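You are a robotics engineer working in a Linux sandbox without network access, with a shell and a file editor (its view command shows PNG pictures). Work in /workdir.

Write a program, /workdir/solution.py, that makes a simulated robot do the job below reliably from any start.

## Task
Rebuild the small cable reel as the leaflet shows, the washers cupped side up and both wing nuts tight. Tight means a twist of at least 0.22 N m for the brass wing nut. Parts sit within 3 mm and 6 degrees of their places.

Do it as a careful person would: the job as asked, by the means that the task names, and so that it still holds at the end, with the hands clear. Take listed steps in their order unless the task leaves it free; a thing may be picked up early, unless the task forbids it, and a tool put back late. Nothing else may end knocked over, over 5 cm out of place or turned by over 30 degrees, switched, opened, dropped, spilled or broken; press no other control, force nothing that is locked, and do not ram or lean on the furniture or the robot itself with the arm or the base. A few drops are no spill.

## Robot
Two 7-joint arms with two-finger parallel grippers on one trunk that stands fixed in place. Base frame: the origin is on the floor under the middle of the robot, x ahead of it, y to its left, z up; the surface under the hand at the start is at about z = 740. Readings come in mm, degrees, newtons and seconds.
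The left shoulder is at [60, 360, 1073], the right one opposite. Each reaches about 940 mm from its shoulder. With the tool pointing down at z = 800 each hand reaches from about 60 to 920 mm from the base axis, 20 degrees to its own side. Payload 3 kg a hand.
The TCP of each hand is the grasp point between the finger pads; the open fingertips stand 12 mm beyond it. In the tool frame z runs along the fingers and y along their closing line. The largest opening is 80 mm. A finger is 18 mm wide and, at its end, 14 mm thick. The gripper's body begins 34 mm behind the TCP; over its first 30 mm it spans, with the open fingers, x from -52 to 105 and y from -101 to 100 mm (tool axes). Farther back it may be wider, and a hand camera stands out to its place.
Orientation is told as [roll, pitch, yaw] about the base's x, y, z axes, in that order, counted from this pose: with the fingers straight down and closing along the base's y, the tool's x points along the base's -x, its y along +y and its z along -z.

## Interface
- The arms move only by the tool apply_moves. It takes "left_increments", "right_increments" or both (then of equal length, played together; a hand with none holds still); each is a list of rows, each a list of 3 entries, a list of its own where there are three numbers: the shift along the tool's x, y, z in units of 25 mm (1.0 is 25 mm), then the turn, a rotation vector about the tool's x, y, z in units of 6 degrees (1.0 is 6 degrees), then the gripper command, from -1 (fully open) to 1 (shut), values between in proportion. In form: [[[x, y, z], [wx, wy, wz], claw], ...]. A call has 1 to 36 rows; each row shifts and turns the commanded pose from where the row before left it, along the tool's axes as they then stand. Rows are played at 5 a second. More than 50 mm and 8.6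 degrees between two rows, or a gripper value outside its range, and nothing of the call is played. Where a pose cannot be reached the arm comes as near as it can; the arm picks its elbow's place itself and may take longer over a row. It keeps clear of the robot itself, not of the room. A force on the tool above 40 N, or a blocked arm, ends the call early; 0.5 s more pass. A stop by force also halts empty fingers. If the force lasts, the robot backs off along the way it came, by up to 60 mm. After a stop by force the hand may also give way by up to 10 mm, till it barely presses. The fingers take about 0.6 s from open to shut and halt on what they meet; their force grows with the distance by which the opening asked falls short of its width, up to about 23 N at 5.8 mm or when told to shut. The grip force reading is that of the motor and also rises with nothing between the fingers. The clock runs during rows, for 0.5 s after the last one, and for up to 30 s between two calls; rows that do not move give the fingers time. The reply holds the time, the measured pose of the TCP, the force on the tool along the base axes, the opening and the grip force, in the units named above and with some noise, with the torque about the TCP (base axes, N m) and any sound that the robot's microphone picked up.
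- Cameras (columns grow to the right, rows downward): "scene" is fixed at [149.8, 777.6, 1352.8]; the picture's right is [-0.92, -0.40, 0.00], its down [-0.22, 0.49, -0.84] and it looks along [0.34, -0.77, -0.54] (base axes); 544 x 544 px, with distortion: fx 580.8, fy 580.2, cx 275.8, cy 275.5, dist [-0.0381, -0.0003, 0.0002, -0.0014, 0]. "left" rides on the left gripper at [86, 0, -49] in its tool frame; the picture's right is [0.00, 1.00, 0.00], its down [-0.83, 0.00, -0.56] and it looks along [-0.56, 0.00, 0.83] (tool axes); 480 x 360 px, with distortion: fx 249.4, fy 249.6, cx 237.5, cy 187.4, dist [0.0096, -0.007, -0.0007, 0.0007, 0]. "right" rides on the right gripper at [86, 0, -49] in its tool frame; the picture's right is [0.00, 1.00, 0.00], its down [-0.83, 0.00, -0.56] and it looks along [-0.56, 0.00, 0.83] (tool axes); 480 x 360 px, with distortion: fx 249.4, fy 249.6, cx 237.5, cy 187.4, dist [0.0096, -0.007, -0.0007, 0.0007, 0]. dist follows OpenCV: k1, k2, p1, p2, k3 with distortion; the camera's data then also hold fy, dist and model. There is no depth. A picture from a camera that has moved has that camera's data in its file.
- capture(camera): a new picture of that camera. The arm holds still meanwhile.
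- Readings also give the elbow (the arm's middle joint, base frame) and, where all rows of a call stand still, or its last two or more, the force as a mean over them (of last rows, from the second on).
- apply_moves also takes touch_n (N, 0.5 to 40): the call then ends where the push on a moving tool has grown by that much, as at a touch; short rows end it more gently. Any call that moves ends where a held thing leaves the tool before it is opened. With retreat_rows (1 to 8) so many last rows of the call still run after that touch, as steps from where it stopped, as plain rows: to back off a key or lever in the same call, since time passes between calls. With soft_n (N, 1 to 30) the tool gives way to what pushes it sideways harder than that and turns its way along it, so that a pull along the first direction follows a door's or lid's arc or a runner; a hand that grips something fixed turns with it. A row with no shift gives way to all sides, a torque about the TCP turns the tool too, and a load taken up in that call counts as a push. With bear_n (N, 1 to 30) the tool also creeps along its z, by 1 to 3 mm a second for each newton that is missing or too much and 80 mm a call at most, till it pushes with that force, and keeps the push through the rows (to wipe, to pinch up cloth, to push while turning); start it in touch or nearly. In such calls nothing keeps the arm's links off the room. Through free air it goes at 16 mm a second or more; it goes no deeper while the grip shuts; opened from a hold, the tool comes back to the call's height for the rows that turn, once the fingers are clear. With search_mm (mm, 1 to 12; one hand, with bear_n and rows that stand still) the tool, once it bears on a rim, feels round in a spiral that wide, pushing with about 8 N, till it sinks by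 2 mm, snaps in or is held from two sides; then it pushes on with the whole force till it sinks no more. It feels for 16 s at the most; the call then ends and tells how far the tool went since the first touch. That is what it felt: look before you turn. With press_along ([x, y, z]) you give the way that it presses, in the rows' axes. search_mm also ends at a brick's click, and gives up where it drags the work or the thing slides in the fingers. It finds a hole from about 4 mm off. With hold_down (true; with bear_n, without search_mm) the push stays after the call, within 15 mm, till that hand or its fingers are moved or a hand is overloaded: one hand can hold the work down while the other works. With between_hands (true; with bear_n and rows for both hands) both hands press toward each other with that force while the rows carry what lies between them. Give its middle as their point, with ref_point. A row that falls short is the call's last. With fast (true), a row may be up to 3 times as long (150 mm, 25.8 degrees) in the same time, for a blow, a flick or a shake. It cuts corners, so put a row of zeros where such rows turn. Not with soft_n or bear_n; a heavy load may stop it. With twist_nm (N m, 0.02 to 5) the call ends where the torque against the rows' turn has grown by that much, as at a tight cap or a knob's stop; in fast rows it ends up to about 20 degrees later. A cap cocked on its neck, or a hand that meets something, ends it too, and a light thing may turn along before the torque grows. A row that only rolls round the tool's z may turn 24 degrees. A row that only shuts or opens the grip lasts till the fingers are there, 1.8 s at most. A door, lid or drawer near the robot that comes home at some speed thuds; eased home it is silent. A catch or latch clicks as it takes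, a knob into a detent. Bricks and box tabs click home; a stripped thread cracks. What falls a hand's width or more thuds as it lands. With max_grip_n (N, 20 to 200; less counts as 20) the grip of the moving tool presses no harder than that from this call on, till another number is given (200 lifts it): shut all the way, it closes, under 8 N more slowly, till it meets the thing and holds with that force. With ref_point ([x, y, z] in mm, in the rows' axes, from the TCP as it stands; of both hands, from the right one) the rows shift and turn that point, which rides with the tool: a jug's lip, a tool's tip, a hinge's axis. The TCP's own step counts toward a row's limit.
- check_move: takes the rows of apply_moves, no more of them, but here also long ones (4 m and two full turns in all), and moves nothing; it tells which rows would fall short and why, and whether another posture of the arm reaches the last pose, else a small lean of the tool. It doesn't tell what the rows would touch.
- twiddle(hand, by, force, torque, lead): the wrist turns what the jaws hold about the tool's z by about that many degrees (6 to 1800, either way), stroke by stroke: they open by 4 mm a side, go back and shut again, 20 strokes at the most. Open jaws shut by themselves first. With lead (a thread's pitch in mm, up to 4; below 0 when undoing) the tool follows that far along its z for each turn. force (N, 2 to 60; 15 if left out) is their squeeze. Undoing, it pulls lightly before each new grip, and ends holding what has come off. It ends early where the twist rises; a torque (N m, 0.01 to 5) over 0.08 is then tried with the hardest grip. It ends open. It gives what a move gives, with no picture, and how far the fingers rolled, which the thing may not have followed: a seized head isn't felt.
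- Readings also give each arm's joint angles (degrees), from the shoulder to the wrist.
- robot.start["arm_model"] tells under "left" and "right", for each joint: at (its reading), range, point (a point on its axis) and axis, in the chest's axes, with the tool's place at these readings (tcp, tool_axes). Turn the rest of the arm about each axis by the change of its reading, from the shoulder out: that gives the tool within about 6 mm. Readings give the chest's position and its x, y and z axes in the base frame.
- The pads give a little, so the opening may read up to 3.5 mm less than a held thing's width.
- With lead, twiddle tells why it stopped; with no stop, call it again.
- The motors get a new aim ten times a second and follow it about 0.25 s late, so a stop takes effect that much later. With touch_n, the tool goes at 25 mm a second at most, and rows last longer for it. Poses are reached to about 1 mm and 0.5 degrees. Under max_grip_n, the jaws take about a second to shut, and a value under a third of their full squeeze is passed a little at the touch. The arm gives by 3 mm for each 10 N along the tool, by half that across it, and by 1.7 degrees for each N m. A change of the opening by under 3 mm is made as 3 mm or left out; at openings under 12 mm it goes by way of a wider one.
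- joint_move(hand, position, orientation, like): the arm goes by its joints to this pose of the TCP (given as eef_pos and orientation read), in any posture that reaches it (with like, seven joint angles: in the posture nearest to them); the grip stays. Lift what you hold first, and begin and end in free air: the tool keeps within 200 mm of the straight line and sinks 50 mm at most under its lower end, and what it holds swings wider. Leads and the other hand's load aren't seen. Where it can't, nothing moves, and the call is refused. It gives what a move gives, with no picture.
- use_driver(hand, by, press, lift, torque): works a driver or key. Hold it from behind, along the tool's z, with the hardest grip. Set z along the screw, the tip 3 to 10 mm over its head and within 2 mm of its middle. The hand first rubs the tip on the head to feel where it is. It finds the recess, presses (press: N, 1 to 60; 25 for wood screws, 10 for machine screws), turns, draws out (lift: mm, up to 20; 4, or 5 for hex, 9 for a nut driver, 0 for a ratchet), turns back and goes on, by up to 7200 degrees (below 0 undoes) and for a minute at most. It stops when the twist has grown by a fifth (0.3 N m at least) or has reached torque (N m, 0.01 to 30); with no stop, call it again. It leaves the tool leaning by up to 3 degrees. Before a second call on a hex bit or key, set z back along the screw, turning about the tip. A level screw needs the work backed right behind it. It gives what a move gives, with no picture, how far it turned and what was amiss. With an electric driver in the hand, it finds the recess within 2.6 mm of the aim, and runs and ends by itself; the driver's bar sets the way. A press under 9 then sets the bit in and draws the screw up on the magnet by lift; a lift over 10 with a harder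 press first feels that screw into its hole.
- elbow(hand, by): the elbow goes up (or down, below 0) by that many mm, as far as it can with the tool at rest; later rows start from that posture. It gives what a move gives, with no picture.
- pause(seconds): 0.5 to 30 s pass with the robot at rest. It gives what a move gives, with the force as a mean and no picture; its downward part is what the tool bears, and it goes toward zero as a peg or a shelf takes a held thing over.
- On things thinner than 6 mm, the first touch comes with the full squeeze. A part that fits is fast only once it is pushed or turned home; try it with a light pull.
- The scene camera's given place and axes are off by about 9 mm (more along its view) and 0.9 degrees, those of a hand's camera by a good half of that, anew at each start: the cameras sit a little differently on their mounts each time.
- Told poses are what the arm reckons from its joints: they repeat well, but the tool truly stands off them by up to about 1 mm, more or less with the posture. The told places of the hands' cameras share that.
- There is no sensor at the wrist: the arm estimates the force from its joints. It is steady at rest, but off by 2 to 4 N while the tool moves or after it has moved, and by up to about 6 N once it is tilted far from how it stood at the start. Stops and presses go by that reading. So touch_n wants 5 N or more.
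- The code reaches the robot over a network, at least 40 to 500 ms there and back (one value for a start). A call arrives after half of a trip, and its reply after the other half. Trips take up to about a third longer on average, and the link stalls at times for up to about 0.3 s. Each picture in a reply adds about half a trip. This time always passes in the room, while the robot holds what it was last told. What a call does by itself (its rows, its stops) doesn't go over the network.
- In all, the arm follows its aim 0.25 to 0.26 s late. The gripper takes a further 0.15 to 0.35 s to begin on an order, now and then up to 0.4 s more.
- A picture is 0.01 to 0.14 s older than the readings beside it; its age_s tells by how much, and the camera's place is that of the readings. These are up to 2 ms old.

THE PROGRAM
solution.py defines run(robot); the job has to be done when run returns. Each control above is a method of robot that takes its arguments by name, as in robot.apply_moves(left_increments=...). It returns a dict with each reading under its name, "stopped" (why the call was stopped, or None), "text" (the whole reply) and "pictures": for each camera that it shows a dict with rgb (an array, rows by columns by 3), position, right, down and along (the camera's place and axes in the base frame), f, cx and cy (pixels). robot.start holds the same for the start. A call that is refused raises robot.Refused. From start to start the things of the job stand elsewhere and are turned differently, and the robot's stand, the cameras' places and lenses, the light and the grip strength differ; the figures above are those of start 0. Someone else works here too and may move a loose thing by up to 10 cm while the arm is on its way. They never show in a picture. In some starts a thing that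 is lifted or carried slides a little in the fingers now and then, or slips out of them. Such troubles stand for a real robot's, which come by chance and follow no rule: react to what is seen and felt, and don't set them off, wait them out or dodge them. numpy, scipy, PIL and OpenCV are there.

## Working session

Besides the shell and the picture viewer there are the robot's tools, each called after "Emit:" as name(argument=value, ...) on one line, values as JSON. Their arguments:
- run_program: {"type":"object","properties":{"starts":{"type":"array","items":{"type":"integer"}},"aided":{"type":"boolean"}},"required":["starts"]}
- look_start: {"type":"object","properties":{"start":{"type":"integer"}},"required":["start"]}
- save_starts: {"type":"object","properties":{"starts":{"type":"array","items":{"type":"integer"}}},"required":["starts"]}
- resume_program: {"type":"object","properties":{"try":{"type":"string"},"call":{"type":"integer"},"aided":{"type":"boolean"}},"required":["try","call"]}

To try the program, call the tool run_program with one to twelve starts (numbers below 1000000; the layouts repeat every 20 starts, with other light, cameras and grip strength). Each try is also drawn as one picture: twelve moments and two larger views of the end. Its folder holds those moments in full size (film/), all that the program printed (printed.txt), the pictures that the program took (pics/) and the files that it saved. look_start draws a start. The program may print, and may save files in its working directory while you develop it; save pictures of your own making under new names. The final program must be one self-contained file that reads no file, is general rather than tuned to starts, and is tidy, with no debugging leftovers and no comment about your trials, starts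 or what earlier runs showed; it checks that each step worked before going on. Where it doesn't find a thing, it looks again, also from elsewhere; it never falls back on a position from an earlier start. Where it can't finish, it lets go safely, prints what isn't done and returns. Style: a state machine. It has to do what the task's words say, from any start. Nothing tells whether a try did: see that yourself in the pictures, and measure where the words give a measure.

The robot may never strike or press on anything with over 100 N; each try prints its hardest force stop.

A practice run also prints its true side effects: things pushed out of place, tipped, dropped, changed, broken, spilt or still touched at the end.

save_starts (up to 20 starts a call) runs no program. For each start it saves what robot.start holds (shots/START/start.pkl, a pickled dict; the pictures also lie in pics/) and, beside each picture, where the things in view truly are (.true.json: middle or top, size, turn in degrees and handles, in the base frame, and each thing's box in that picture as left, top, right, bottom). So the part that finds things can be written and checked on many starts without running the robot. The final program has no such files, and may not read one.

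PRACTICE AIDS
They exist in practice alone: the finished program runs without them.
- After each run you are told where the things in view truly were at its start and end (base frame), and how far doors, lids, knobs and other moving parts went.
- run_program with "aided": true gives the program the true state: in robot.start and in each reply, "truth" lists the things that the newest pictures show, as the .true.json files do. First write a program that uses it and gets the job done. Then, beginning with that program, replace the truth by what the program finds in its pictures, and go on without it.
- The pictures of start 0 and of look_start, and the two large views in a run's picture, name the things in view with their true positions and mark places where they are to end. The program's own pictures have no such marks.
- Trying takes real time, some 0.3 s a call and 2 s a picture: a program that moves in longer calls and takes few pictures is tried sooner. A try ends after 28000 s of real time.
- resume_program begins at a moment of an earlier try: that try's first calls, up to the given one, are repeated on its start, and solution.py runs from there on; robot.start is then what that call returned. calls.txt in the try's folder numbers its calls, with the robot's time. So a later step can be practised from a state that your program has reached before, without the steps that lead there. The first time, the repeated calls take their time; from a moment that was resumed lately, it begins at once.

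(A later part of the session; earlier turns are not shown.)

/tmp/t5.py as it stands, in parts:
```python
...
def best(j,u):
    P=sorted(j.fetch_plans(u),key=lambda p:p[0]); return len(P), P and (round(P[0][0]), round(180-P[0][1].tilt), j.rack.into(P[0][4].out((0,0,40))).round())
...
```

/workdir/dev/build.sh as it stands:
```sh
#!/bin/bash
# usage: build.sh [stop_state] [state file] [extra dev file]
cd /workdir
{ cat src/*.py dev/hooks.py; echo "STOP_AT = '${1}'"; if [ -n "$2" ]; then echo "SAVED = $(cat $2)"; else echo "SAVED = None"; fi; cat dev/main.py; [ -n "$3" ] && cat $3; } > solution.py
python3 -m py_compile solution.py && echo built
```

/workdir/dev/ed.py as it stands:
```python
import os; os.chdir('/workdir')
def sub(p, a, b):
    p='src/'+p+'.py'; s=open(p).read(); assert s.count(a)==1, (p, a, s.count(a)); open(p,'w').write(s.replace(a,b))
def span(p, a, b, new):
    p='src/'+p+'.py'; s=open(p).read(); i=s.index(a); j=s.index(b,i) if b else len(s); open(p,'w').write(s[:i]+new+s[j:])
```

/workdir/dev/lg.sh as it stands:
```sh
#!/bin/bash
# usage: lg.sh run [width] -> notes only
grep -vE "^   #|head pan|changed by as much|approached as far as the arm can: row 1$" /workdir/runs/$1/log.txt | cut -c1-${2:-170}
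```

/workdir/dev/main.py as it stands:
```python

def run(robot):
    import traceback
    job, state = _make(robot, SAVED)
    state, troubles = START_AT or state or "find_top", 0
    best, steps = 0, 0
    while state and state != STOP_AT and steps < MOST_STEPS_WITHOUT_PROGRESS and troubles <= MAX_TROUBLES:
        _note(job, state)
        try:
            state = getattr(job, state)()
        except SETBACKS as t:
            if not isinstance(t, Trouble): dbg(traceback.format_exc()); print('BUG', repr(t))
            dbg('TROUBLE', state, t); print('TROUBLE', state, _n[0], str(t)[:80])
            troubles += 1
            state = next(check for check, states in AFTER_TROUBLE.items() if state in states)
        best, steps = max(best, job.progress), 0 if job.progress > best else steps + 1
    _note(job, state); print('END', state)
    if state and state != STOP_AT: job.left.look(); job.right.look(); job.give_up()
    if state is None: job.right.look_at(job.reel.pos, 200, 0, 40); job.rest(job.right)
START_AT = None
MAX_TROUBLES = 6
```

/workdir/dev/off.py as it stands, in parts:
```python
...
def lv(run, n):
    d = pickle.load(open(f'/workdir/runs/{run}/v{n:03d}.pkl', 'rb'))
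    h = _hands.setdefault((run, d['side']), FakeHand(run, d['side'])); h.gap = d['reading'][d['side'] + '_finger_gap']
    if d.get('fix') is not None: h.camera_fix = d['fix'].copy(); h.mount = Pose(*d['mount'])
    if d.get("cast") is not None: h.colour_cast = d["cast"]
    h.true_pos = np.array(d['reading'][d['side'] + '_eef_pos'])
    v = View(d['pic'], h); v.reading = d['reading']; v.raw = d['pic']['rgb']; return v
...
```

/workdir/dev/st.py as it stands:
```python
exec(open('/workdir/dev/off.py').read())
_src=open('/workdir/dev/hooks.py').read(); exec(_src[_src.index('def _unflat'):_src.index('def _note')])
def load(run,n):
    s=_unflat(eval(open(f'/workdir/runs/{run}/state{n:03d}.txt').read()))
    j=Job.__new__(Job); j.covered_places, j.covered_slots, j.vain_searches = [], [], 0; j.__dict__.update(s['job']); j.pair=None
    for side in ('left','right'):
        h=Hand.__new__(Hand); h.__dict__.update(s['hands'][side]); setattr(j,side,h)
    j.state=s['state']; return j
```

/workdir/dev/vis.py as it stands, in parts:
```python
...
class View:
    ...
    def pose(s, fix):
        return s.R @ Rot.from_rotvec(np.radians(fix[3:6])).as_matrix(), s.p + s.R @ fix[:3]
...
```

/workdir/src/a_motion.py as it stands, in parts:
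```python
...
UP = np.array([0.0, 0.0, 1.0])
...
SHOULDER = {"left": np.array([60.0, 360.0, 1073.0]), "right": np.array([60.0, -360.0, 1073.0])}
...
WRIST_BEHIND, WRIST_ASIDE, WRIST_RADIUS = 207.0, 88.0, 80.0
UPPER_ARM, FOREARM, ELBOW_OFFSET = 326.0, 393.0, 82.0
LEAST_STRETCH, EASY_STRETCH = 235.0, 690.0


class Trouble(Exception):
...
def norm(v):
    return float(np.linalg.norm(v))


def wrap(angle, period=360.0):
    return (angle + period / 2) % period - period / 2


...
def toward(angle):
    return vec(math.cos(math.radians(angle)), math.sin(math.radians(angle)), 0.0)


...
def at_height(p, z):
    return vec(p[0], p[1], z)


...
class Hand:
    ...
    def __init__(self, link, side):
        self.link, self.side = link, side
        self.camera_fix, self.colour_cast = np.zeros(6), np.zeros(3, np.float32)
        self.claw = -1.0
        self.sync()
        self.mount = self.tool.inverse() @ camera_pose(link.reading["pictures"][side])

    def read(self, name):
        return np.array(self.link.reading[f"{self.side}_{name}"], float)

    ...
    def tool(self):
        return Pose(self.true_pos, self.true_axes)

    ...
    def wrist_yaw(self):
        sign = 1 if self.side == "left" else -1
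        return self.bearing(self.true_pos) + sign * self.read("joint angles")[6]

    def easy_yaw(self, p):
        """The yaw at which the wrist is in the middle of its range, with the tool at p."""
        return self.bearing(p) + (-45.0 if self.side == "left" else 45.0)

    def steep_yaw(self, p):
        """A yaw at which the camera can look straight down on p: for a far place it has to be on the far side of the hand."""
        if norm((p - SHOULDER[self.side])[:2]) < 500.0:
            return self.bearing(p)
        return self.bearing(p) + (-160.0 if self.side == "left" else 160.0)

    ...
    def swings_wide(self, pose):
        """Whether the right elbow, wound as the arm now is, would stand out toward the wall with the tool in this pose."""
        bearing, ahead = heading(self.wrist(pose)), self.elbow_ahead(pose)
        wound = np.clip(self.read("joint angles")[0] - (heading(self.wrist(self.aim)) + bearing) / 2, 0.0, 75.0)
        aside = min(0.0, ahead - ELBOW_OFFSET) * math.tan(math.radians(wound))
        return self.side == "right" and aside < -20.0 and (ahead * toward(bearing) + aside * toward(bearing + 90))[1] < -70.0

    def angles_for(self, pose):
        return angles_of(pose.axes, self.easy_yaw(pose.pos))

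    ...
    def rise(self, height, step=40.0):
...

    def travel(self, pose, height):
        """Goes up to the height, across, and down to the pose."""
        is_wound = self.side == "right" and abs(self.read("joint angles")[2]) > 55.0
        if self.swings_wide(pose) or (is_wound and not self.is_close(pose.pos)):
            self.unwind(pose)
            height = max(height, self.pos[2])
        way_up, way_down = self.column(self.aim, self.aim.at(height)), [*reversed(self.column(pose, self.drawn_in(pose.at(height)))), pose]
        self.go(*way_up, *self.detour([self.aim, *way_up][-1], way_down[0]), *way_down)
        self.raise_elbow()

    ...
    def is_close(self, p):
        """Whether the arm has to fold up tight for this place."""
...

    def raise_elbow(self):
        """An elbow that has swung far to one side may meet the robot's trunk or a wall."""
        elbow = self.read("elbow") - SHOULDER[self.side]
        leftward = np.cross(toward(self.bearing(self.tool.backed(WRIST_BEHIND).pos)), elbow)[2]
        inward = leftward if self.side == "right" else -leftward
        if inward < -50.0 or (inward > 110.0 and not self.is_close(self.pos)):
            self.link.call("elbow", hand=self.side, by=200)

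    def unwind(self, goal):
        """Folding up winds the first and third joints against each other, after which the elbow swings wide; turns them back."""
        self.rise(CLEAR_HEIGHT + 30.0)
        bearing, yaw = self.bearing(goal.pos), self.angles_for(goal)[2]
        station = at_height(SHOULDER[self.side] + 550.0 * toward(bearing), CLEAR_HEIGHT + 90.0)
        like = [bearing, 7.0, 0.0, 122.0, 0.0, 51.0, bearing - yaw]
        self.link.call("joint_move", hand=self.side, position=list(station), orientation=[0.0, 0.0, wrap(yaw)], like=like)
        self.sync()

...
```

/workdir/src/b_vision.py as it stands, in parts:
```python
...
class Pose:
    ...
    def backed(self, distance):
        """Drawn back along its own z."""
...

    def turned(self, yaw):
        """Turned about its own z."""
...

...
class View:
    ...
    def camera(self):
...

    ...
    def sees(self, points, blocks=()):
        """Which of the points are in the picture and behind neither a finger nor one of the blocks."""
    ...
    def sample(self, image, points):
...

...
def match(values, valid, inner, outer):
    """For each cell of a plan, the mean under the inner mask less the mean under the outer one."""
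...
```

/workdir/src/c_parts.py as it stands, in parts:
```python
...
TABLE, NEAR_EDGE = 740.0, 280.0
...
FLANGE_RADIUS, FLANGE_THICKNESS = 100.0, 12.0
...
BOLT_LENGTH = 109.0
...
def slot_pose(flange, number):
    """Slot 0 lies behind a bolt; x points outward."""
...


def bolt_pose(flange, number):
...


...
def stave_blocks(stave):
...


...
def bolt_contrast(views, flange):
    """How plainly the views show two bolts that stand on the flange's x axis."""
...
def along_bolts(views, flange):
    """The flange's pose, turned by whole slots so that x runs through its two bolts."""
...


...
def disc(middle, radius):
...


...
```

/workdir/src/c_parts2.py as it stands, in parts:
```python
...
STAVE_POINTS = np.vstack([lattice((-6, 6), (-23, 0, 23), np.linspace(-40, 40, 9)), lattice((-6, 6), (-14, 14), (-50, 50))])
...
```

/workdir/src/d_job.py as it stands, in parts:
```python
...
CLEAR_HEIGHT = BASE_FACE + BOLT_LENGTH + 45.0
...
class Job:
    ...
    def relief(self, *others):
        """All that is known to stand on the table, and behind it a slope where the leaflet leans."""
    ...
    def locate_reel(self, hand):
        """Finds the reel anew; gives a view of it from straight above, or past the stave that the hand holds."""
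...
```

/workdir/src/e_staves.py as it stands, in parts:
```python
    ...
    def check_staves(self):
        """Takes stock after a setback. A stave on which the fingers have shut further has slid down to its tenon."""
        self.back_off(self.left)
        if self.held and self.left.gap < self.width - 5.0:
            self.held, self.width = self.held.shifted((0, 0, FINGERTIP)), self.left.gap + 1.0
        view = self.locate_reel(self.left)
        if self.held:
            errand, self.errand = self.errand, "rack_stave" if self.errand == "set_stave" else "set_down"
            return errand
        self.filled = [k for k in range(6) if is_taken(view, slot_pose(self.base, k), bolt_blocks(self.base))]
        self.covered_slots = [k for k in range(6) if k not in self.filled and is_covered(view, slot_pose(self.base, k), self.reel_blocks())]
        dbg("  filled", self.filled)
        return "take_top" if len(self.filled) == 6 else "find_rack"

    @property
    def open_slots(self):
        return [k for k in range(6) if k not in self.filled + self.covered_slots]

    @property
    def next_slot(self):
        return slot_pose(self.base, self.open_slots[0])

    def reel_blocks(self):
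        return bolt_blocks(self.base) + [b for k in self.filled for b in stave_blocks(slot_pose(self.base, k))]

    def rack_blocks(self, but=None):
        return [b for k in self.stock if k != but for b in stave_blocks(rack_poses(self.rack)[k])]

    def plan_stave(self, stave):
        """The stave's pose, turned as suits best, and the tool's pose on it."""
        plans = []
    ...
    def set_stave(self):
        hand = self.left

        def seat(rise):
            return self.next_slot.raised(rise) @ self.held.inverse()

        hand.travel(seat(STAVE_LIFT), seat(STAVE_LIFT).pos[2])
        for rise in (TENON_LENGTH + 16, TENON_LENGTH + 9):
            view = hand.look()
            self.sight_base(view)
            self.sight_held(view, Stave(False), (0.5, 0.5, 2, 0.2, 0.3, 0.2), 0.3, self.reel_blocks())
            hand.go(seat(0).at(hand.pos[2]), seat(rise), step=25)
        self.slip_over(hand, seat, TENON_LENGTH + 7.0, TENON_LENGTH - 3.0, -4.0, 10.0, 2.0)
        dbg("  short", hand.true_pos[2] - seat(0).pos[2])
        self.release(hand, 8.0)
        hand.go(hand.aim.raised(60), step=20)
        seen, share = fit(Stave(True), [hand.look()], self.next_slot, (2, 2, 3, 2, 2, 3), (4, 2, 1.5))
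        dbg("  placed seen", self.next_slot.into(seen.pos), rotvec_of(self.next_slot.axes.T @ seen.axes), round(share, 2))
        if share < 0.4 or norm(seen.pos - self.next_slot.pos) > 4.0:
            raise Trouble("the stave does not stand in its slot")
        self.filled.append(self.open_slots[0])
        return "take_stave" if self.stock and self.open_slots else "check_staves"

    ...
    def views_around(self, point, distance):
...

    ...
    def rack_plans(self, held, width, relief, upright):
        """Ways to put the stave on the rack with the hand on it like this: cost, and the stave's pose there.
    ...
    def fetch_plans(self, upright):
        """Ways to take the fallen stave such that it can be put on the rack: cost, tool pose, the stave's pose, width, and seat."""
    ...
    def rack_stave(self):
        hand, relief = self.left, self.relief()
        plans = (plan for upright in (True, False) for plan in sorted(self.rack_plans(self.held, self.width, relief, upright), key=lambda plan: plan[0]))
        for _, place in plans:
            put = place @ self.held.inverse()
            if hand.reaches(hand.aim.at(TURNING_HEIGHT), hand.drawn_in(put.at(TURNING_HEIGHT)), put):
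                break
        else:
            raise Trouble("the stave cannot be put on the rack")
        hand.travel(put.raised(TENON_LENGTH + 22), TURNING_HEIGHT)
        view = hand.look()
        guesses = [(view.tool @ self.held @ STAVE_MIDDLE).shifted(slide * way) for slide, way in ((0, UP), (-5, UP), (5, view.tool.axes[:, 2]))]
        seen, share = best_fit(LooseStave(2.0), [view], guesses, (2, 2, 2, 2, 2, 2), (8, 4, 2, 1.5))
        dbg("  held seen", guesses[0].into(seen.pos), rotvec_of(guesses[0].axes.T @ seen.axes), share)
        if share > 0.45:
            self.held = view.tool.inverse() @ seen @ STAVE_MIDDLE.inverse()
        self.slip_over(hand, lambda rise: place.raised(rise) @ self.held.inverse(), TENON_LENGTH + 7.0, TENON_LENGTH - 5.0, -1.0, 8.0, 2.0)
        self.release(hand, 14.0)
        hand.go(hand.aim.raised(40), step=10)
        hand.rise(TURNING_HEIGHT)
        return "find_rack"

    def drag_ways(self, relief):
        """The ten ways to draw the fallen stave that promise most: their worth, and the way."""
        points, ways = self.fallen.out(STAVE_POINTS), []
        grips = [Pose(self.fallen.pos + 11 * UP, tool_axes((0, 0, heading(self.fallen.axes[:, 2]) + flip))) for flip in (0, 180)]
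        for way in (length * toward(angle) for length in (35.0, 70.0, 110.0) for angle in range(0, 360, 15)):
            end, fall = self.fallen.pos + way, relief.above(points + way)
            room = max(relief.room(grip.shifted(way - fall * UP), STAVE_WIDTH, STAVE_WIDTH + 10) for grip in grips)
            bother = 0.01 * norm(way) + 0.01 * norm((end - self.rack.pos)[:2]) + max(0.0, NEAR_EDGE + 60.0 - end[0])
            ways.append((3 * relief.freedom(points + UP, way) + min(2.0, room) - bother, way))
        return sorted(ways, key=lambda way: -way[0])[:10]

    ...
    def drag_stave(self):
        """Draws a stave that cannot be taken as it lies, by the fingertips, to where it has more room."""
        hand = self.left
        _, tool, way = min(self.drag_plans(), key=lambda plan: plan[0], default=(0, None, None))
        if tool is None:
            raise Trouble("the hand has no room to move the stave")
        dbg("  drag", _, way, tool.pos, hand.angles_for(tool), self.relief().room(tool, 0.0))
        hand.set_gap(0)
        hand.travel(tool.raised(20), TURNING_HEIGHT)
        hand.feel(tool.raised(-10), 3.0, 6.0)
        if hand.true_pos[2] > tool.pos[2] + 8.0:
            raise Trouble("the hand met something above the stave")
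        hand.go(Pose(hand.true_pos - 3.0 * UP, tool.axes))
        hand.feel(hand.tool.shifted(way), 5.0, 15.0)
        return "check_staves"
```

```bash
cd /workdir && sed -n 1,40p runs/053_start71/log.txt | cut -c1-220; dev/lg.sh 053_start71 140 | sed -n 12,60p
```

```text
STATE drag_stave after call 139
  drag -2.89 [ 28.47 106.25   0.  ] [430.87 120.81 783.97] [  0.   -20.   -37.87] 11.97
   #140 t294.3 apply l n13 p[431.7,121.6,803.3] o[0.3,-19.9,-38.1] F[-0.1,-0.4,0.6] T[0.08,-0.01,-0.12] g0.0/28.3 j[18,20,17,157,16,-16,-21] e[224,281,1344] 
   #141 t296.7 apply l n10 p[430.8,120.9,784.0] o[0.3,-19.9,-38.1] F[-0.4,-1.3,1.6] T[0.06,-0.01,-0.02] g0.0/28.3 j[19,24,16,156,16,-19,-21] e[242,274,1330] {'touch_n': 6.0}
      >> stopped in row 9 (left hand): the force on the tool changed by as much as was asked; the commanded pose now lies on the row's line, as far along as the tool got
   #142 t297.9 apply l n4 p[431.7,120.8,784.2] o[0.1,-20.2,-37.7] F[0.0,-0.8,2.5] T[0.06,0.06,0.0] g0.0/29.1 j[18,24,17,156,15,-20,-21] e[244,275,1329] {'touch_n': 6.0}
      >> stopped in row 2 (left hand): the force on the tool changed by as much as was asked; the commanded pose now lies on the row's line, as far along as the tool got
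   #143 t299.2 apply l n3 p[431.7,120.7,784.0] o[-0.1,-20.0,-37.7] F[-1.5,0.2,8.5] T[0.15,0.08,-0.08] g0.0/28.7 j[18,24,17,156,15,-19,-21] e[244,276,1329] 
   #144 t304.5 apply l n23 p[460.5,226.5,780.2] o[-0.2,-19.9,-37.7] F[-0.3,-1.7,0.1] T[0.05,0.04,-0.05] g0.0/28.4 j[-7,24,20,158,-4,-19,-24] e[262,356,1330] {'touch_n': 15.0}
STATE check_staves after call 144
   #145 t305.9 apply l n3 p[460.6,226.4,780.3] o[-0.2,-19.9,-37.7] F[-0.4,-1.8,0.1] T[0.06,0.02,-0.06] g0.0/28.5 j[-7,24,20,158,-4,-19,-24] e[262,356,1330] 
   #146 t307.2 apply l n1 p[460.6,226.4,780.3] o[-0.2,-19.9,-37.6] F[-0.4,-1.7,0.2] T[0.05,0.03,-0.06] g14.0/0.0 j[-7,24,20,158,-4,-19,-24] e[262,356,1330] 
   #147 t311.3 apply l n17 p[461.8,226.2,980.6] o[-0.1,-19.8,-38.0] F[-0.7,-0.5,-0.1] T[0.06,-0.12,-0.05] g14.0/0.1 j[-115,30,124,159,-38,25,4] e[72,496,1370] 
   #148 t316.5 apply l n22 p[481.5,106.2,1000.5] o[0.2,30.1,170.0] F[-0.6,-1.8,0.2] T[0.13,-0.03,-0.05] g80.1/0.1 j[-78,32,109,147,-78,39,-102] e[167,487,1354] 
   #149 t318.0 elbow l n0 p[481.7,105.3,1000.8] o[0.2,30.0,170.0] F[-1.2,-0.9,-0.4] T[0.03,-0.09,-0.18] g80.1/0.1 j[-99,16,127,148,-62,24,-109] e[118,412,1390] {'hand': 'left', 'by': 200}
      >> left hand out of reach, approached as far as the arm can: row 1
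   #150 capture left
   NEW 150 bolted reel flange [479. 104. 803.] 84.0 0
   NEW 150 reel stave [426. 449. 801.] -2.0 0
   NEW 150 reel stave [462. 207. 762.] 99.0 75
   NEW 150 reel stave [527.  71. 797.] 144.0 0
   NEW 150 reel stave [546. 444. 801.] -2.0 0
   NEW 150 reel stave [533. 128. 797.] -156.0 0
   NEW 150 reel stave [474.  47. 797.] -96.0 0
   NEW 150 loose reel flange [ 547. -195.  790.] -91.0 0
   NEW 150 cupped washer [ 392. -110.  761.] -91.0 0
   NEW 150 cupped washer [ 391. -162.  761.] -91.0 0
   NEW 150 brass wing nut [ 468. -285.  757.] 73.0 90
   NEW 150 flange board [ 502. -194.  762.] -91.0 0
   NEW 150 leaflet [804. 115. 873.] -97.0 0
   NEW 150 stave board [483. 379. 750.] -92.0 0
  reel located (array([-27.3 ,   0.7 ,  -1.09]), 28.44350450925603)
   #151 t324.0 apply l n22 p[503.2,88.3,1000.6] o[0.1,30.2,-31.6] F[0.2,-2.1,0.3] T[0.13,-0.04,-0.15] g80.1/0.0 j[-107,-25,133,102,14,91,-12] e[172,203,1337] 
   #152 capture left
   NEW 152 brass wing nut [ 397. -250.  757.] -20.0 90
  reel located (array([ 0.22,  1.26, -0.87]), -0.06444289751118504)
  filled [0, 1, 5]
STATE find_rack after call 152
   #153 t328.1 apply l n12 p[420.0,377.1,1056.5] o[0.3,14.2,0.0] F[1.0,-1.6,0.1] T[0.16,0.0,-0.16] g80.1/0.0 j[-127,37,131,142,-24,81,21] e[22,514,1358] 
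   #154 t329.9 elbow l n0 p[420.0,376.6,1056.6] o[0.2,14.2,0.0] F[0.2,-1.9,-0.4] T[0.14,-0.03,-0.18] g80.1/0.1 j[-163,24,162,143,-8,75,4] e[11,402,1393] {'hand': 'left', 'by': 200}
   NEW 150 cupped washer [ 392. -110.  761.] -91.0 0
   NEW 150 cupped washer [ 391. -162.  761.] -91.0 0
   NEW 150 brass wing nut [ 468. -285.  757.] 73.0 90
   NEW 150 flange board [ 502. -194.  762.] -91.0 0
   NEW 150 leaflet [804. 115. 873.] -97.0 0
   NEW 150 stave board [483. 379. 750.] -92.0 0
  reel located (array([-27.3 ,   0.7 ,  -1.09]), 28.44350450925603)
   NEW 152 brass wing nut [ 397. -250.  757.] -20.0 90
  reel located (array([ 0.22,  1.26, -0.87]), -0.06444289751118504)
  filled [0, 1, 5]
STATE find_rack after call 152
  board [482.81 377.58 749.65] -2.22 0.71
rack [482.81 377.58 749.65] -2.22 [2, 5] [0, 1, 5] [] []
STATE find_stave after call 155
  fallen? [460.95 205.48 761.16] 104.22 0.99
  fallen [461.02 205.84 761.1 ] 103.78 0.68
STATE fetch_stave after call 169
STATE drag_stave after call 169
  drag -5.02 [-30.31  17.5    0.  ] [461.02 205.84 779.55] [  0.     0.   -66.03] 9.9
STATE check_staves after call 174
   NEW 179 reel stave [441. 223. 756.] 119.0 84
  reel located (array([-0.14, -0.19, -1.07]), -0.05001591932418137)
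  filled [0, 1, 5]
STATE find_rack after call 179
  board [482.82 377.87 749.65] -2.24 0.71
rack [482.82 377.87 749.65] -2.24 [2, 5] [0, 1, 5] [] []
STATE find_stave after call 182
  fallen? [440.55 221.74 755.55] 95.76 1.09
  fallen [440.91 222.24 754.98] 96.68 0.77
STATE fetch_stave after call 197
  check left hand would fall short: row 10, 11, 12, 13, 14, 15, 16, 17, 18, 29, 30, 31, 32, 33, 34, 35 (row 10: joint 3, 7 at its end (1 is 
  check left hand would fall short: row 10, 11, 12, 13, 14, 15, 16, 17, 18, 27, 28, 29, 30, 31, 32, 33, 34, 35 (row 10: joint 3, 7 at its en
STATE drag_stave after call 199
  drag 8.7 [-70.   0.   0.] [440.91 222.24 773.3 ] [  0.     0.   -64.88] 21.3
STATE check_staves after call 204
   NEW 210 reel stave [432. 224. 746.] -130.0 90
  reel located (array([ 0.13,  0.16, -1.27]), 0.18861380957918072)
  filled [0, 1, 5]
STATE find_rack after call 210
  board [482.94 378.08 749.65] -2.23 0.69
rack [482.94 378.08 749.65] -2.23 [2, 5] [0, 1, 5] [] []
STATE find_stave after call 213
  fallen? [432.62 222.4  746.98] 93.0 0.98
  fallen [432.12 223.57 744.31] 90.04 0.73
STATE fetch_stave after call 228
STATE drag_stave after call 228
  drag 8.51 [-70.   0.   0.] [432.12 223.57 762.32] [  0.     0.   -65.13] 10.32
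STATE check_staves after call 233
   NEW 239 reel stave [362. 223. 746.] -36.0 90
```

```bash
cd /workdir && cat > /tmp/t.py <<'E'
import re,glob
for f in sorted(glob.glob('runs/048*/log.txt')+glob.glob('runs/052*/log.txt')+glob.glob('runs/044*/log.txt')):
    state=None; best={}
    for l in open(f):
        if l.startswith('STATE'): state=l.split()[1]
        m=re.search(r' l n\d+ .* j\[(.*?)\]',l)
        if m:
            j=list(map(int,m.group(1).split(',')))
            if abs(j[2])>80: best[state]=max(best.get(state,0),abs(j[2]))
    print(f.split('/')[1],best, open(f).read().count('at its end'))
E
python3 /tmp/t.py; dev/lg.sh 053_start71 140 | sed -n 60,85p
```

```text
044_start10 {} 0
044_start14 {} 0
044_start16 {} 0
044_start3 {} 0
044_start8 {} 0
044_start9 {} 0
048_start40 {} 0
048_start42 {} 0
048_start43 {} 0
048_start44 {} 0
048_start46 {} 0
048_start48 {} 0
048_start49 {} 0
048_start52 {} 0
048_start53 {} 0
048_start54 {} 0
048_start55 {} 0
048_start58 {} 0
052_start61 {'fetch_stave': 137} 0
052_start63 {} 0
052_start65 {'find_stave': 139, 'fetch_stave': 137} 0
052_start66 {} 6
052_start67 {} 0
052_start69 {} 0
052_start70 {} 0
052_start71 {} 0
052_start74 {} 0
052_start78 {'find_stave': 103, 'fetch_stave': 126} 0
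   NEW 239 reel stave [362. 223. 746.] -36.0 90
  reel located (array([ 0.05,  0.1 , -1.17]), 0.005027220528347698)
  filled [0, 1, 5]
STATE find_rack after call 239
  board [482.86 377.56 749.65] -2.29 0.82
rack [482.86 377.56 749.65] -2.29 [2, 5] [0, 1, 5] [] []
STATE find_stave after call 242
  fallen? [360.97 222.19 744.14] 90.26 1.22
  fallen [361.34 222.66 744.03] 90.26 0.77
STATE fetch_stave after call 258
  check left hand would fall short: row 11, 12, 13, 14, 15, 16, 17, 30, 31, 32, 33, 34, 35 (row 11: joint 3, 7 at its end (1 is at the shoul
  check left hand would fall short: row 12, 13, 14, 15, 28, 29, 30, 31, 32, 33, 34, 35 (row 12: joint 3, 7 at its end (1 is at the shoulder)
  check left hand would fall short: row 28, 29, 30, 31, 32, 33, 34, 35 (row 28: joint 5 at its end (1 is at the shoulder); short by 4.0 mm a
  check left hand would fall short: row 26, 27, 28, 29, 30, 31, 32, 33, 34, 35 (row 26: the arm would meet the robot's body; short by 12.0 m
  check left hand would fall short: row 12, 13, 14, 15, 16, 27, 28, 29, 30, 31, 32, 33, 34, 35 (row 12: joint 3, 7 at its end (1 is at the s
  check left hand would fall short: row 12, 13, 14, 15, 16, 27, 28, 29, 30, 31, 32, 33, 34, 35 (row 12: joint 3, 7 at its end (1 is at the s
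  check left hand would fall short: row 11, 12, 13, 14, 15, 16, 17, 27, 28, 29, 30, 31, 32, 33, 34, 35 (row 11: joint 3, 7 at its end (1 is 
STATE take_stave after call 265
  stave seen [-1.1  -0.85 -0.59] 0.02 0.83
STATE set_stave after call 271
  base seen [-0.64 -0.36 -0.51] -0.34 0.98
  held seen [-0.28 -0.21 -0.48] [-0.07  0.05 -0.04] 0.74
  base seen [ 0.25 -0.16 -0.41] 0.1 0.98
  held seen [ 0.07 -0.06  0.07] [-0.05  0.03 -0.03] 0.65
  off [-0.16  0.08  3.42]
  short -0.58
```

```bash
cd /workdir && cat > /tmp/t.py <<'E'
exec(open('/workdir/dev/st.py').read())
def marks(view, face, rise):
    """rise: how far the bolts stand out"""
    wood=np.median([np.stack([view.sample(view.log[...,c], disc(face.pos,22.0)) for c in range(3)],1)][0],0)
    out=[]
    for yaw in (0,60,-60):
        pts=np.vstack([bolt_pose(face.turned(yaw),k).out(np.outer(np.linspace(0,rise,12),UP)) for k in (0,1)])
        col=np.stack([view.sample(view.log[...,c],pts) for c in range(3)],1)
        out.append(float(np.median(np.abs(col-wood).max(1))))
    return out
rows=[]
for run in sorted(os.listdir('runs')):
    if run[:3] not in ('052','048','053'): continue
    log=open(f'runs/{run}/log.txt').read().split('\n')
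    last=None
    for i,l in enumerate(log):
        m=re.match(r'\s+#(\d+) capture (left|right)',l)
        if m: last=int(m.group(1))
        if l.startswith('  reel located (') :
            nxt=next(x for x in log[i:] if x.startswith('STATE')); n=int(nxt.split()[-1])
            j=load(run,n); v=lv(run,last)
            if v.hand.gap<60 and not j.top_on: continue
            tr_=[t for t in v.reading['truth'] if 'bolted' in t['name']]
            face=j.reel if j.top_on else j.base
            rows.append((run,last,j.top_on,len(j.washers_on),len(j.nuts_on),marks(v,face,17 if j.top_on else 105),[bolt_contrast([v],j.base.turned(y)) for y in (0,60,-60)], tr_ and round(wrap(tr_[0]['yaw']-j.base.yaw,180))))
for top in (False,True):
    R=[r for r in rows if r[2]==top]
    print(top,len(R))
    for idx in (5,6):
        mg=np.array([r[idx][0]-max(r[idx][1:]) for r in R]); print('  margin pct',np.percentile(mg,[0,5,25,50,100]))
    for r in R:
        if r[5][0]-max(r[5][1:])<0.1: print('   ',r[:5],np.round(r[5],2),np.round(r[6],2),r[7])
E
python3 /tmp/t.py | head -60
```

```text
False 86
  margin pct [-0.57 -0.32 -0.2  -0.05  0.32]
  margin pct [-0.24 -0.12  0.05  0.19  0.47]
    ('048_start40', 123, False, 0, 0) [0.19 0.13 0.66] [0.18 0.09 0.08] 0
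    ('048_start42', 122, False, 0, 0) [0.2  0.47 0.36] [0.11 0.06 0.06] 0
    ('048_start43', 123, False, 0, 0) [0.22 0.12 0.24] [0.53 0.03 0.07] 0
    ('048_start44', 121, False, 0, 0) [0.15 0.47 0.24] [0.07 0.02 0.07] -1
    ('048_start46', 120, False, 0, 0) [0.18 0.3  0.62] [0.13 0.07 0.04] 0
    ('048_start48', 120, False, 0, 0) [0.28 0.36 0.24] [0.28 0.12 0.05] 0
    ('048_start49', 122, False, 0, 0) [0.13 0.24 0.21] [0.29 0.05 0.12] 0
    ('048_start52', 95, False, 0, 0) [0.27 0.26 0.43] [0.2  0.05 0.06] 0
    ('048_start52', 120, False, 0, 0) [0.25 0.32 0.47] [0.18 0.05 0.07] 0
    ('048_start52', 188, False, 0, 0) [0.17 0.21 0.31] [0.08 0.07 0.05] 0
    ('048_start53', 120, False, 0, 0) [0.13 0.06 0.35] [0.51 0.08 0.05] 0
    ('048_start55', 122, False, 0, 0) [0.26 0.47 0.38] [0.13 0.05 0.04] 0
    ('048_start58', 123, False, 0, 0) [0.17 0.13 0.4 ] [0.2  0.06 0.03] 0
    ('052_start61', 80, False, 0, 0) [0.31 0.25 0.25] [0.16 0.06 0.03] 0
    ('052_start61', 124, False, 0, 0) [0.29 0.25 0.25] [0.05 0.08 0.05] 0
    ('052_start61', 150, False, 0, 0) [0.3  0.23 0.27] [0.06 0.07 0.05] 0
    ('052_start61', 175, False, 0, 0) [0.3  0.23 0.26] [0.05 0.08 0.04] 0
    ('052_start61', 275, False, 0, 0) [0.29 0.25 0.24] [0.08 0.08 0.05] 0
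    ('052_start61', 342, False, 0, 0) [0.22 0.39 0.18] [0.07 0.05 0.06] 0
    ('052_start61', 425, False, 0, 0) [0.16 0.34 0.67] [0.08 0.06 0.09] 0
    ('052_start63', 107, False, 0, 0) [0.24 0.17 0.11] [0.32 0.05 0.04] 0
    ('052_start63', 335, False, 0, 0) [0.14 0.27 0.19] [0.37 0.08 0.03] 0
    ('052_start63', 364, False, 0, 0) [0.16 0.27 0.22] [0.36 0.08 0.02] 0
    ('052_start63', 395, False, 0, 0) [0.15 0.27 0.22] [0.41 0.08 0.01] 0
    ('052_start63', 420, False, 0, 0) [0.18 0.27 0.22] [0.41 0.08 0.02] 0
    ('052_start63', 445, False, 0, 0) [0.15 0.26 0.19] [0.4  0.09 0.02] 0
    ('052_start65', 167, False, 0, 0) [0.25 0.48 0.24] [0.34 0.07 0.03] 0
    ('052_start65', 295, False, 0, 0) [0.2  0.39 0.16] [0.48 0.07 0.04] 0
    ('052_start66', 143, False, 0, 0) [0.25 0.21 0.13] [0.12 0.11 0.08] 0
    ('052_start66', 244, False, 0, 0) [0.29 0.28 0.09] [0.09 0.07 0.05] 0
    ('052_start66', 297, False, 0, 0) [0.25 0.38 0.82] [0.06 0.08 0.07] []
    ('052_start67', 190, False, 0, 0) [0.26 0.29 0.18] [0.32 0.07 0.03] 0
    ('052_start67', 270, False, 0, 0) [0.17 0.16 0.31] [0.27 0.06 0.05] 0
    ('052_start69', 114, False, 0, 0) [0.2  0.3  0.22] [0.3  0.06 0.04] 0
    ('052_start69', 139, False, 0, 0) [0.2  0.31 0.23] [0.27 0.07 0.02] 0
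    ('052_start69', 222, False, 0, 0) [0.21 0.3  0.24] [0.24 0.07 0.04] 0
    ('052_start69', 301, False, 0, 0) [0.13 0.22 0.18] [0.27 0.04 0.08] -1
    ('052_start70', 382, False, 0, 0) [0.32 0.25 0.24] [0.09 0.05 0.04] 0
    ('052_start70', 467, False, 0, 0) [0.28 0.39 0.17] [0.2  0.08 0.06] 0
    ('052_start71', 66, False, 0, 0) [0.38 0.59 0.05] [0.24 0.07 0.04] 0
    ('052_start71', 93, False, 0, 0) [0.38 0.59 0.05] [0.25 0.06 0.04] 0
    ('052_start71', 124, False, 0, 0) [0.38 0.65 0.31] [0.26 0.04 0.05] 0
    ('052_start71', 149, False, 0, 0) [0.37 0.59 0.26] [0.31 0.07 0.04] 0
    ('052_start71', 174, False, 0, 0) [0.39 0.63 0.34] [0.28 0.03 0.06] 0
    ('052_start71', 199, False, 0, 0) [0.41 0.64 0.38] [0.25 0.07 0.06] 0
    ('052_start71', 223, False, 0, 0) [0.37 0.64 0.33] [0.23 0.08 0.06] 0
    ('052_start71', 248, False, 0, 0) [0.37 0.65 0.28] [0.25 0.06 0.07] 0
    ('052_start71', 273, False, 0, 0) [0.37 0.67 0.37] [0.23 0.06 0.07] 0
    ('052_start71', 298, False, 0, 0) [0.37 0.63 0.36] [0.24 0.06 0.06] 0
    ('052_start71', 323, False, 0, 0) [0.38 0.67 0.37] [0.22 0.07 0.08] 0
    ('052_start74', 143, False, 0, 0) [0.29 0.14 0.27] [0.3  0.1  0.03] 0
    ('052_start74', 209, False, 0, 0) [0.25 0.13 0.23] [0.31 0.06 0.03] 0
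    ('052_start74', 233, False, 0, 0) [0.23 0.13 0.25] [0.34 0.07 0.02] 0
    ('052_start74', 257, False, 0, 0) [0.2  0.12 0.24] [0.31 0.04 0.02] 0
    ('052_start74', 281, False, 0, 0) [0.21 0.14 0.24] [0.37 0.04 0.02] 0
    ('052_start74', 307, False, 0, 0) [0.22 0.13 0.25] [0.37 0.06 0.02] 0
    ('052_start74', 359, False, 0, 0) [0.15 0.1  0.25] [0.32 0.03 0.05] 0
```

```bash
cd /workdir && cat > /tmp/t.py <<'E'
exec(open('/workdir/dev/st.py').read())
def bc(views, flange, blocks):
    total=[]
    for view, k in itertools.product(views, (0, 1)):
        shank = bolt_pose(flange, k).out(np.outer(np.linspace(3, BOLT_LENGTH - 5, 30), UP))
        side = np.cross(UP, shank[0] - view.camera.pos)
        side *= 7.0 / max(norm(side), 1e-6)
        left, middle, right = (np.stack([view.sample(view.log[..., c], shank + s * side) for c in range(3)], 1) for s in (-1, 0, 1))
        c=np.minimum(np.abs(middle - left).max(1), np.abs(middle - right).max(1))[view.sees(shank,blocks)]
        total+=list(c)
    return np.median(total) if total else 0
rows=[]
for run in sorted(os.listdir('runs')):
    if run[:3] not in ('052','048'): continue
    log=open(f'runs/{run}/log.txt').read().split('\n')
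    for i,l in enumerate(log):
        if l.startswith('STATE find_stave'):
            n=int(l.split()[-1]); j=load(run,n)
            ns=[int(re.search(r'#(\d+)',x).group(1)) for x in log[i:i+40] if 'capture left' in x][:3]
            views=[lv(run,k) for k in ns]
            bl=[b for k in j.filled for b in stave_blocks(slot_pose(j.base,k))]
            a=[bolt_contrast(views,j.base.turned(y)) for y in (0,60,-60)]; b=[bc(views,j.base.turned(y),bl) for y in (0,60,-60)]
            rows.append((len(j.filled),a[0]-max(a[1:]),b[0]-max(b[1:])))
rows=np.array(rows)
for k in range(6):
    r=rows[rows[:,0]==k]
    if len(r): print(k,len(r),np.percentile(r[:,1],[0,10,50]),np.percentile(r[:,2],[0,10,50]))
E
python3 /tmp/t.py | head -60
```

```text
0 17 [0.33 0.34 0.44] [0.29 0.36 0.43]
1 4 [0.22 0.22 0.29] [0.22 0.22 0.29]
2 4 [0.28 0.28 0.31] [0.35 0.35 0.37]
3 17 [0.22 0.26 0.41] [0.19 0.3  0.42]
4 17 [0.17 0.24 0.31] [0.22 0.31 0.45]
5 15 [0.19 0.2  0.23] [0.2  0.21 0.28]
```

```bash
cd /workdir && cat > /tmp/e.py <<'E'
exec(open('/workdir/dev/ed.py').read())
sub('e_staves','''        view = self.locate_reel(self.left)
        if self.held:
            errand, self.errand = self.errand, "rack_stave" if self.errand == "set_stave" else "set_down"
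            return errand
''','''        before = self.base
        view = self.locate_reel(self.left)
        if self.held:
            errand, self.errand = self.errand, "rack_stave" if self.errand == "set_stave" else "set_down"
            return errand
        if norm(self.base.pos - before.pos) > 8.0 or abs(wrap(self.base.yaw - before.yaw)) > 8.0:
            self.base = along_bolts(self.views_around(self.base.pos, 420), self.base)
''')
sub('e_staves','''        """The ten ways to draw the fallen stave that promise most: their worth, and the way."""
        points, ways = self.fallen.out(STAVE_POINTS), []
''','''        """The ten ways to draw the fallen stave that promise most: their worth, and the way. Drawn sideways over the reel, it would turn it."""
        points, ways = self.fallen.out(STAVE_POINTS), []
        outward = (self.fallen.pos - self.base.pos) * (norm((self.fallen.pos - self.base.pos)[:2]) < FLANGE_RADIUS)
''')
sub('e_staves','''max(0.0, NEAR_EDGE + 60.0 - end[0])
''','''max(0.0, NEAR_EDGE + 60.0 - end[0])
            bother += 0.2 * abs(np.cross(outward, way)[2]) / norm(way)
''')
sub('e_staves','hand.true_pos - 3.0 * UP, tool.axes','hand.true_pos - 2.0 * UP, tool.axes')
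sub('e_staves','''        hand = self.left
        plans = (plan for upright in (True, False) for plan in sorted(self.fetch_plans(''','''        hand = self.left
        hand.loosen()
        plans = (plan for upright in (True, False) for plan in sorted(self.fetch_plans(''')
sub('e_staves','''        hand, relief = self.left, self.relief()
        plans = (plan for upright in (True, False) for plan in sorted(self.rack_plans(''','''        hand, relief = self.left, self.relief()
        hand.loosen()
        plans = (plan for upright in (True, False) for plan in sorted(self.rack_plans(''')
sub('a_motion','''        is_wound = self.side == "right" and abs(self.read("joint angles")[2]) > 55.0
        if self.swings_wide(pose) or (is_wound and not self.is_close(pose.pos)):''','''        if self.swings_wide(pose) or (self.is_wound and not self.is_close(pose.pos)):''')
sub('a_motion','''    def unwind(self, goal):
        """Folding up winds the first and third joints against each other, after which the elbow swings wide; turns them back."""
        self.rise(CLEAR_HEIGHT + 30.0)
        bearing, yaw = self.bearing(goal.pos), self.angles_for(goal)[2]
        station = at_height(SHOULDER[self.side] + 550.0 * toward(bearing), CLEAR_HEIGHT + 90.0)
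        like = [bearing, 7.0, 0.0, 122.0, 0.0, 51.0, bearing - yaw]
''','''    @property
    def is_wound(self):
        """Folding up winds the first and third joints against each other, after which the elbow swings wide and the reach is poor."""
        return abs(self.read("joint angles")[2]) > MOST_WINDING[self.side]

    def loosen(self):
        if self.is_wound:
            self.unwind(self.aim)

    def unwind(self, goal):
        """Turns the joints back to an easy posture, high above the table and toward the goal."""
        self.rise(CLEAR_HEIGHT + 30.0)
        bearing, yaw = self.bearing(goal.pos), self.angles_for(goal)[2]
        station = at_height(SHOULDER[self.side] + 550.0 * toward(bearing), CLEAR_HEIGHT + 90.0)
        like = [bearing, 7.0, 0.0, 122.0, 0.0, 51.0, self.handedness * (yaw - bearing)]
''')
sub('a_motion','''        sign = 1 if self.side == "left" else -1
        return self.bearing(self.true_pos) + sign * self.read("joint angles")[6]
''','''        return self.bearing(self.true_pos) + self.handedness * self.read("joint angles")[6]
''')
sub('a_motion','''        self.link, self.side = link, side
''','''        self.link, self.side, self.handedness = link, side, 1.0 if side == "left" else -1.0
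''')
sub('a_motion','self.bearing(p) + (-45.0 if self.side == "left" else 45.0)','self.bearing(p) - 45.0 * self.handedness')
sub('a_motion','self.bearing(p) + (-160.0 if self.side == "left" else 160.0)','self.bearing(p) - 160.0 * self.handedness')
sub('a_motion','''        leftward = np.cross(toward(self.bearing(self.tool.backed(WRIST_BEHIND).pos)), elbow)[2]
        inward = leftward if self.side == "right" else -leftward
''','''        inward = -self.handedness * np.cross(toward(self.bearing(self.tool.backed(WRIST_BEHIND).pos)), elbow)[2]
''')
sub('a_motion','''LEAST_STRETCH, EASY_STRETCH = 235.0, 690.0
''','''LEAST_STRETCH, EASY_STRETCH = 235.0, 690.0
MOST_WINDING = {"left": 85.0, "right": 55.0}
''')
sub('a_motion','''            height = max(height, self.pos[2])
''','''            height = max(height, self.pos[2])
''')
E
python3 /tmp/e.py; sed -i 's/h=Hand.__new__(Hand); h.__dict__.update/h=Hand.__new__(Hand); h.handedness=1.0 if side=="left" else -1.0; h.__dict__.update/' dev/st.py;  dev/build.sh take_top runs/052_start71/state139.txt
```

```text
built
```

Emit:
resume_program(try="052_start71", call=139, aided=true)

```text
start 71: the program ran to its end; ended at 827 s after 250 calls; force stops 0; side effects: none; picture: runs/054_start71/film.png
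truly, at the start (base frame, mm): bolted reel flange middle [506.0, 104.0, 803.0], turned 116.0 degrees; reel stave middle [426.0, 449.0, 801.0], turned -2.0 degrees; reel stave middle [424.0, 381.0, 801.0], turned -2.0 degrees; reel stave middle [421.0, 313.0, 801.0], turned -2.0 degrees; reel stave middle [546.0, 444.0, 801.0], turned -2.0 degrees; reel stave middle [543.0, 376.0, 801.0], turned -2.0 degrees; reel stave middle [541.0, 308.0, 801.0], turned -2.0 degrees; loose reel flange middle [547.0, -195.0, 790.0], turned -91.0 degrees; cupped washer middle [392.0, -110.0, 761.0], turned -91.0 degrees; cupped washer middle [391.0, -162.0, 761.0], turned -91.0 degrees; brass wing nut middle [468.0, -285.0, 757.0], turned 73.0 degrees; stave board middle [483.0, 379.0, 750.0], turned -92.0 degrees; flange board middle [502.0, -194.0, 762.0], turned -91.0 degrees; leaflet middle [804.0, 115.0, 873.0], turned -97.0 degrees
truly, at the end (base frame, mm): bolted reel flange middle [506.0, 103.0, 803.0], turned 116.0 degrees; reel stave middle [448.0, 107.0, 797.0], turned -4.0 degrees; reel stave middle [474.0, 55.0, 797.0], turned 55.0 degrees; reel stave middle [564.0, 99.0, 797.0], turned 176.0 degrees; reel stave middle [481.0, 155.0, 797.0], turned -65.0 degrees; reel stave middle [539.0, 151.0, 797.0], turned -124.0 degrees; reel stave middle [531.0, 52.0, 797.0], turned -64.0 degrees; loose reel flange middle [547.0, -195.0, 790.0], turned -91.0 degrees; cupped washer middle [392.0, -110.0, 761.0], turned -91.0 degrees; cupped washer middle [391.0, -162.0, 761.0], turned -91.0 degrees; brass wing nut middle [468.0, -285.0, 757.0], turned 73.0 degrees; brass wing nut middle [397.0, -250.0, 757.0], turned -20.0 degrees; flange board middle [502.0, -194.0, 762.0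], turned -91.0 degrees; leaflet middle [804.0, 115.0, 873.0], turned -97.0 degrees; stave board middle [484.0, 379.0, 750.0], turned -92.0 degrees
TROUBLE drag_stave 167 the hand met something above the stave
TROUBLE fetch_stave 331 the left hand did not get through: stopped in row 5 (left hand): the held thing 
END take_top
```

```bash
cd /workdir && grep -E "^STATE (drag|fetch|rack|take_top)|^  drag|^  fallen \[|NEW.*stave \[.* 7[4-7].\.\]|fetch |TROUBLE|check|joint| joint l" runs/054_start71/log.txt | grep -v "STATE check" | cut -c1-170 | head -60; sed -n '/STATE drag_stave after call 164/,/STATE check/p' runs/054_start71/log.txt | cut -c1-200
```

```text
STATE drag_stave after call 139
  drag -1.61 [-67.61  18.12   0.  ] [430.31 116.75 783.97] [  0.   -20.    22.13] 11.97
   NEW 149 reel stave [392. 125. 756.] 179.0 90
  fallen [393.97 124.02 752.43] 89.96 0.58
STATE fetch_stave after call 163
STATE drag_stave after call 163
  drag 3.74 [-60.62 -35.     0.  ] [393.97 124.02 770.59] [  0.     0.   -20.24] 18.59
TROUBLE drag_stave the hand met something above the stave
   NEW 172 reel stave [387. 129. 754.] 170.0 90
  fallen [387.75 128.22 754.92] 90.12 0.75
STATE fetch_stave after call 186
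STATE drag_stave after call 186
  drag -4.23 [ 0. 70.  0.] [387.75 128.22 773.46] [  0.     0.   -60.27] 21.46
   NEW 197 reel stave [385. 129. 746.] 169.0 90
  fallen [384.99 128.23 745.51] 90.25 0.8
STATE fetch_stave after call 211
STATE drag_stave after call 211
  drag -4.22 [ 0. 70.  0.] [384.99 128.23 763.52] [  0.    0.  -60.5] 11.52
   NEW 222 reel stave [384. 200. 746.] 140.0 90
  fallen [384.33 199.02 745.63] 90.48 0.79
STATE fetch_stave after call 236
  check left hand would fall short: row 34, 35 (row 34: joint 2, 5 at its end (1 is at the shoulder); short by 23.0 mm and 1.0 degrees; no clear posture reaches the last 
  check left hand would fall short: row 28, 30, 31, 32, 33, 34, 35 (row 28: joint 5 at its end (1 is at the shoulder); short by 2.0 mm and 3.0 degrees; no clear posture r
  check left hand would fall short: row 28, 29, 30, 31, 32, 33, 34, 35 (row 28: joint 5 at its end (1 is at the shoulder); short by 4.0 mm and 5.0 degrees; another postur
  check left hand would fall short: row 28, 30, 31, 32, 33, 34, 35 (row 28: joint 5 at its end (1 is at the shoulder); short by 3.0 mm and 3.0 degrees; no clear posture r
  check left hand would fall short: row 28, 29, 30, 31, 32, 33, 34, 35 (row 28: joint 5 at its end (1 is at the shoulder); short by 4.0 mm and 5.0 degrees; another postur
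  check left hand would fall short: row 28, 29, 30, 31, 32, 33, 34, 35 (row 28: joint 5 at its end (1 is at the shoulder); short by 4.0 mm and 5.0 degrees; another postur
  check left hand would fall short: row 28, 29, 30, 31, 32, 33, 34, 35 (row 28: the arm would meet the robot's body; short by 12.0 mm and 22.0 degrees; another posture of
  fallen [384.45 199.   745.6 ] 90.64 0.74
STATE fetch_stave after call 294
  check every row is in reach
  fetch -2.31 [389.78 226.59 754.28] [  -0.75   -0.64 -100.69] 46.0 [424.65 407.15 776.77] [ 0.    0.   87.65]
STATE rack_stave after call 301
  check every row is in reach
   NEW 312 reel stave [425. 436. 767.] 118.0 90
  fallen [426.57 434.89 765.35] 91.68 0.68
STATE fetch_stave after call 324
  check every row is in reach
  fetch 17.04 [425.22 401.6  773.42] [  2.15  36.3  -90.64] 46.0 [428.19 312.07 835.31] [   0.    -52.   -182.32]
TROUBLE fetch_stave the left hand did not get through: stopped in row 5 (left hand): the held thing left the tool; the commanded pose is now the measured one
  fallen [428.64 433.43 765.18] 90.54 0.67
STATE fetch_stave after call 350
  check every row is in reach
  fetch 17.7 [426.83 400.   772.59] [  2.32  37.43 -91.28] 46.0 [427.87 312.02 835.31] [   0.    -52.   -182.31]
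STATE rack_stave after call 358
  check every row is in reach
STATE take_top after call 389
```

```bash
cd /workdir && dev/build.sh take_top runs/052_start63/state035.txt
```

```text
built
```

Emit:
resume_program(try="052_start63", call=35, aided=true)

```text
start 63: the program ran to its end; ended at 340 s after 132 calls; force stops 0; side effects: none; picture: runs/055_start63/film.png
truly, at the start (base frame, mm): bolted reel flange middle [615.0, 16.0, 803.0], turned -177.0 degrees; reel stave middle [580.0, 351.0, 801.0], turned 13.0 degrees; reel stave middle [596.0, 285.0, 801.0], turned 13.0 degrees; reel stave middle [612.0, 219.0, 801.0], turned 13.0 degrees; reel stave middle [697.0, 379.0, 801.0], turned 13.0 degrees; reel stave middle [713.0, 313.0, 801.0], turned 13.0 degrees; reel stave middle [729.0, 247.0, 801.0], turned 13.0 degrees; loose reel flange middle [679.0, -261.0, 790.0], turned -90.0 degrees; cupped washer middle [522.0, -180.0, 761.0], turned -90.0 degrees; cupped washer middle [522.0, -232.0, 761.0], turned -90.0 degrees; brass wing nut middle [522.0, -288.0, 762.0], turned 0.0 degrees; brass wing nut middle [651.0, -377.0, 748.0], turned 158.0 degrees; stave board middle [654.0, 299.0, 750.0], turned -77.0 degrees; flange board middle [634.0, -261.0, 762.0], turned -90.0 degrees
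truly, at the end (base frame, mm): bolted reel flange middle [615.0, 16.0, 803.0], turned -177.0 degrees; reel stave middle [589.0, -36.0, 797.0], turned -118.0 degrees; reel stave middle [583.0, 65.0, 797.0], turned -58.0 degrees; reel stave middle [673.0, 19.0, 797.0], turned -178.0 degrees; reel stave middle [647.0, -33.0, 797.0], turned -57.0 degrees; reel stave middle [557.0, 13.0, 797.0], turned 2.0 degrees; reel stave middle [642.0, 68.0, 797.0], turned -117.0 degrees; loose reel flange middle [679.0, -261.0, 790.0], turned -90.0 degrees; cupped washer middle [522.0, -180.0, 761.0], turned -90.0 degrees; cupped washer middle [522.0, -232.0, 761.0], turned -90.0 degrees; brass wing nut middle [522.0, -288.0, 762.0], turned 0.0 degrees; brass wing nut middle [651.0, -377.0, 748.0], turned 158.0 degrees; flange board middle [634.0, -261.0, 762.0], turned -90.0 degrees; stave board middle [655.0, 299.0, 750.0], turned -77.0 degrees; leaflet middle [947.0, 38.0, 873.0], turned -90.0 degrees
END take_top
```

```bash
cd /workdir && (echo "INJECT_STATES = {'set_stave': 0.45}"; cat dev/slip.py) > /tmp/inj.py; dev/build.sh take_top "" /tmp/inj.py
```

```text
built
```

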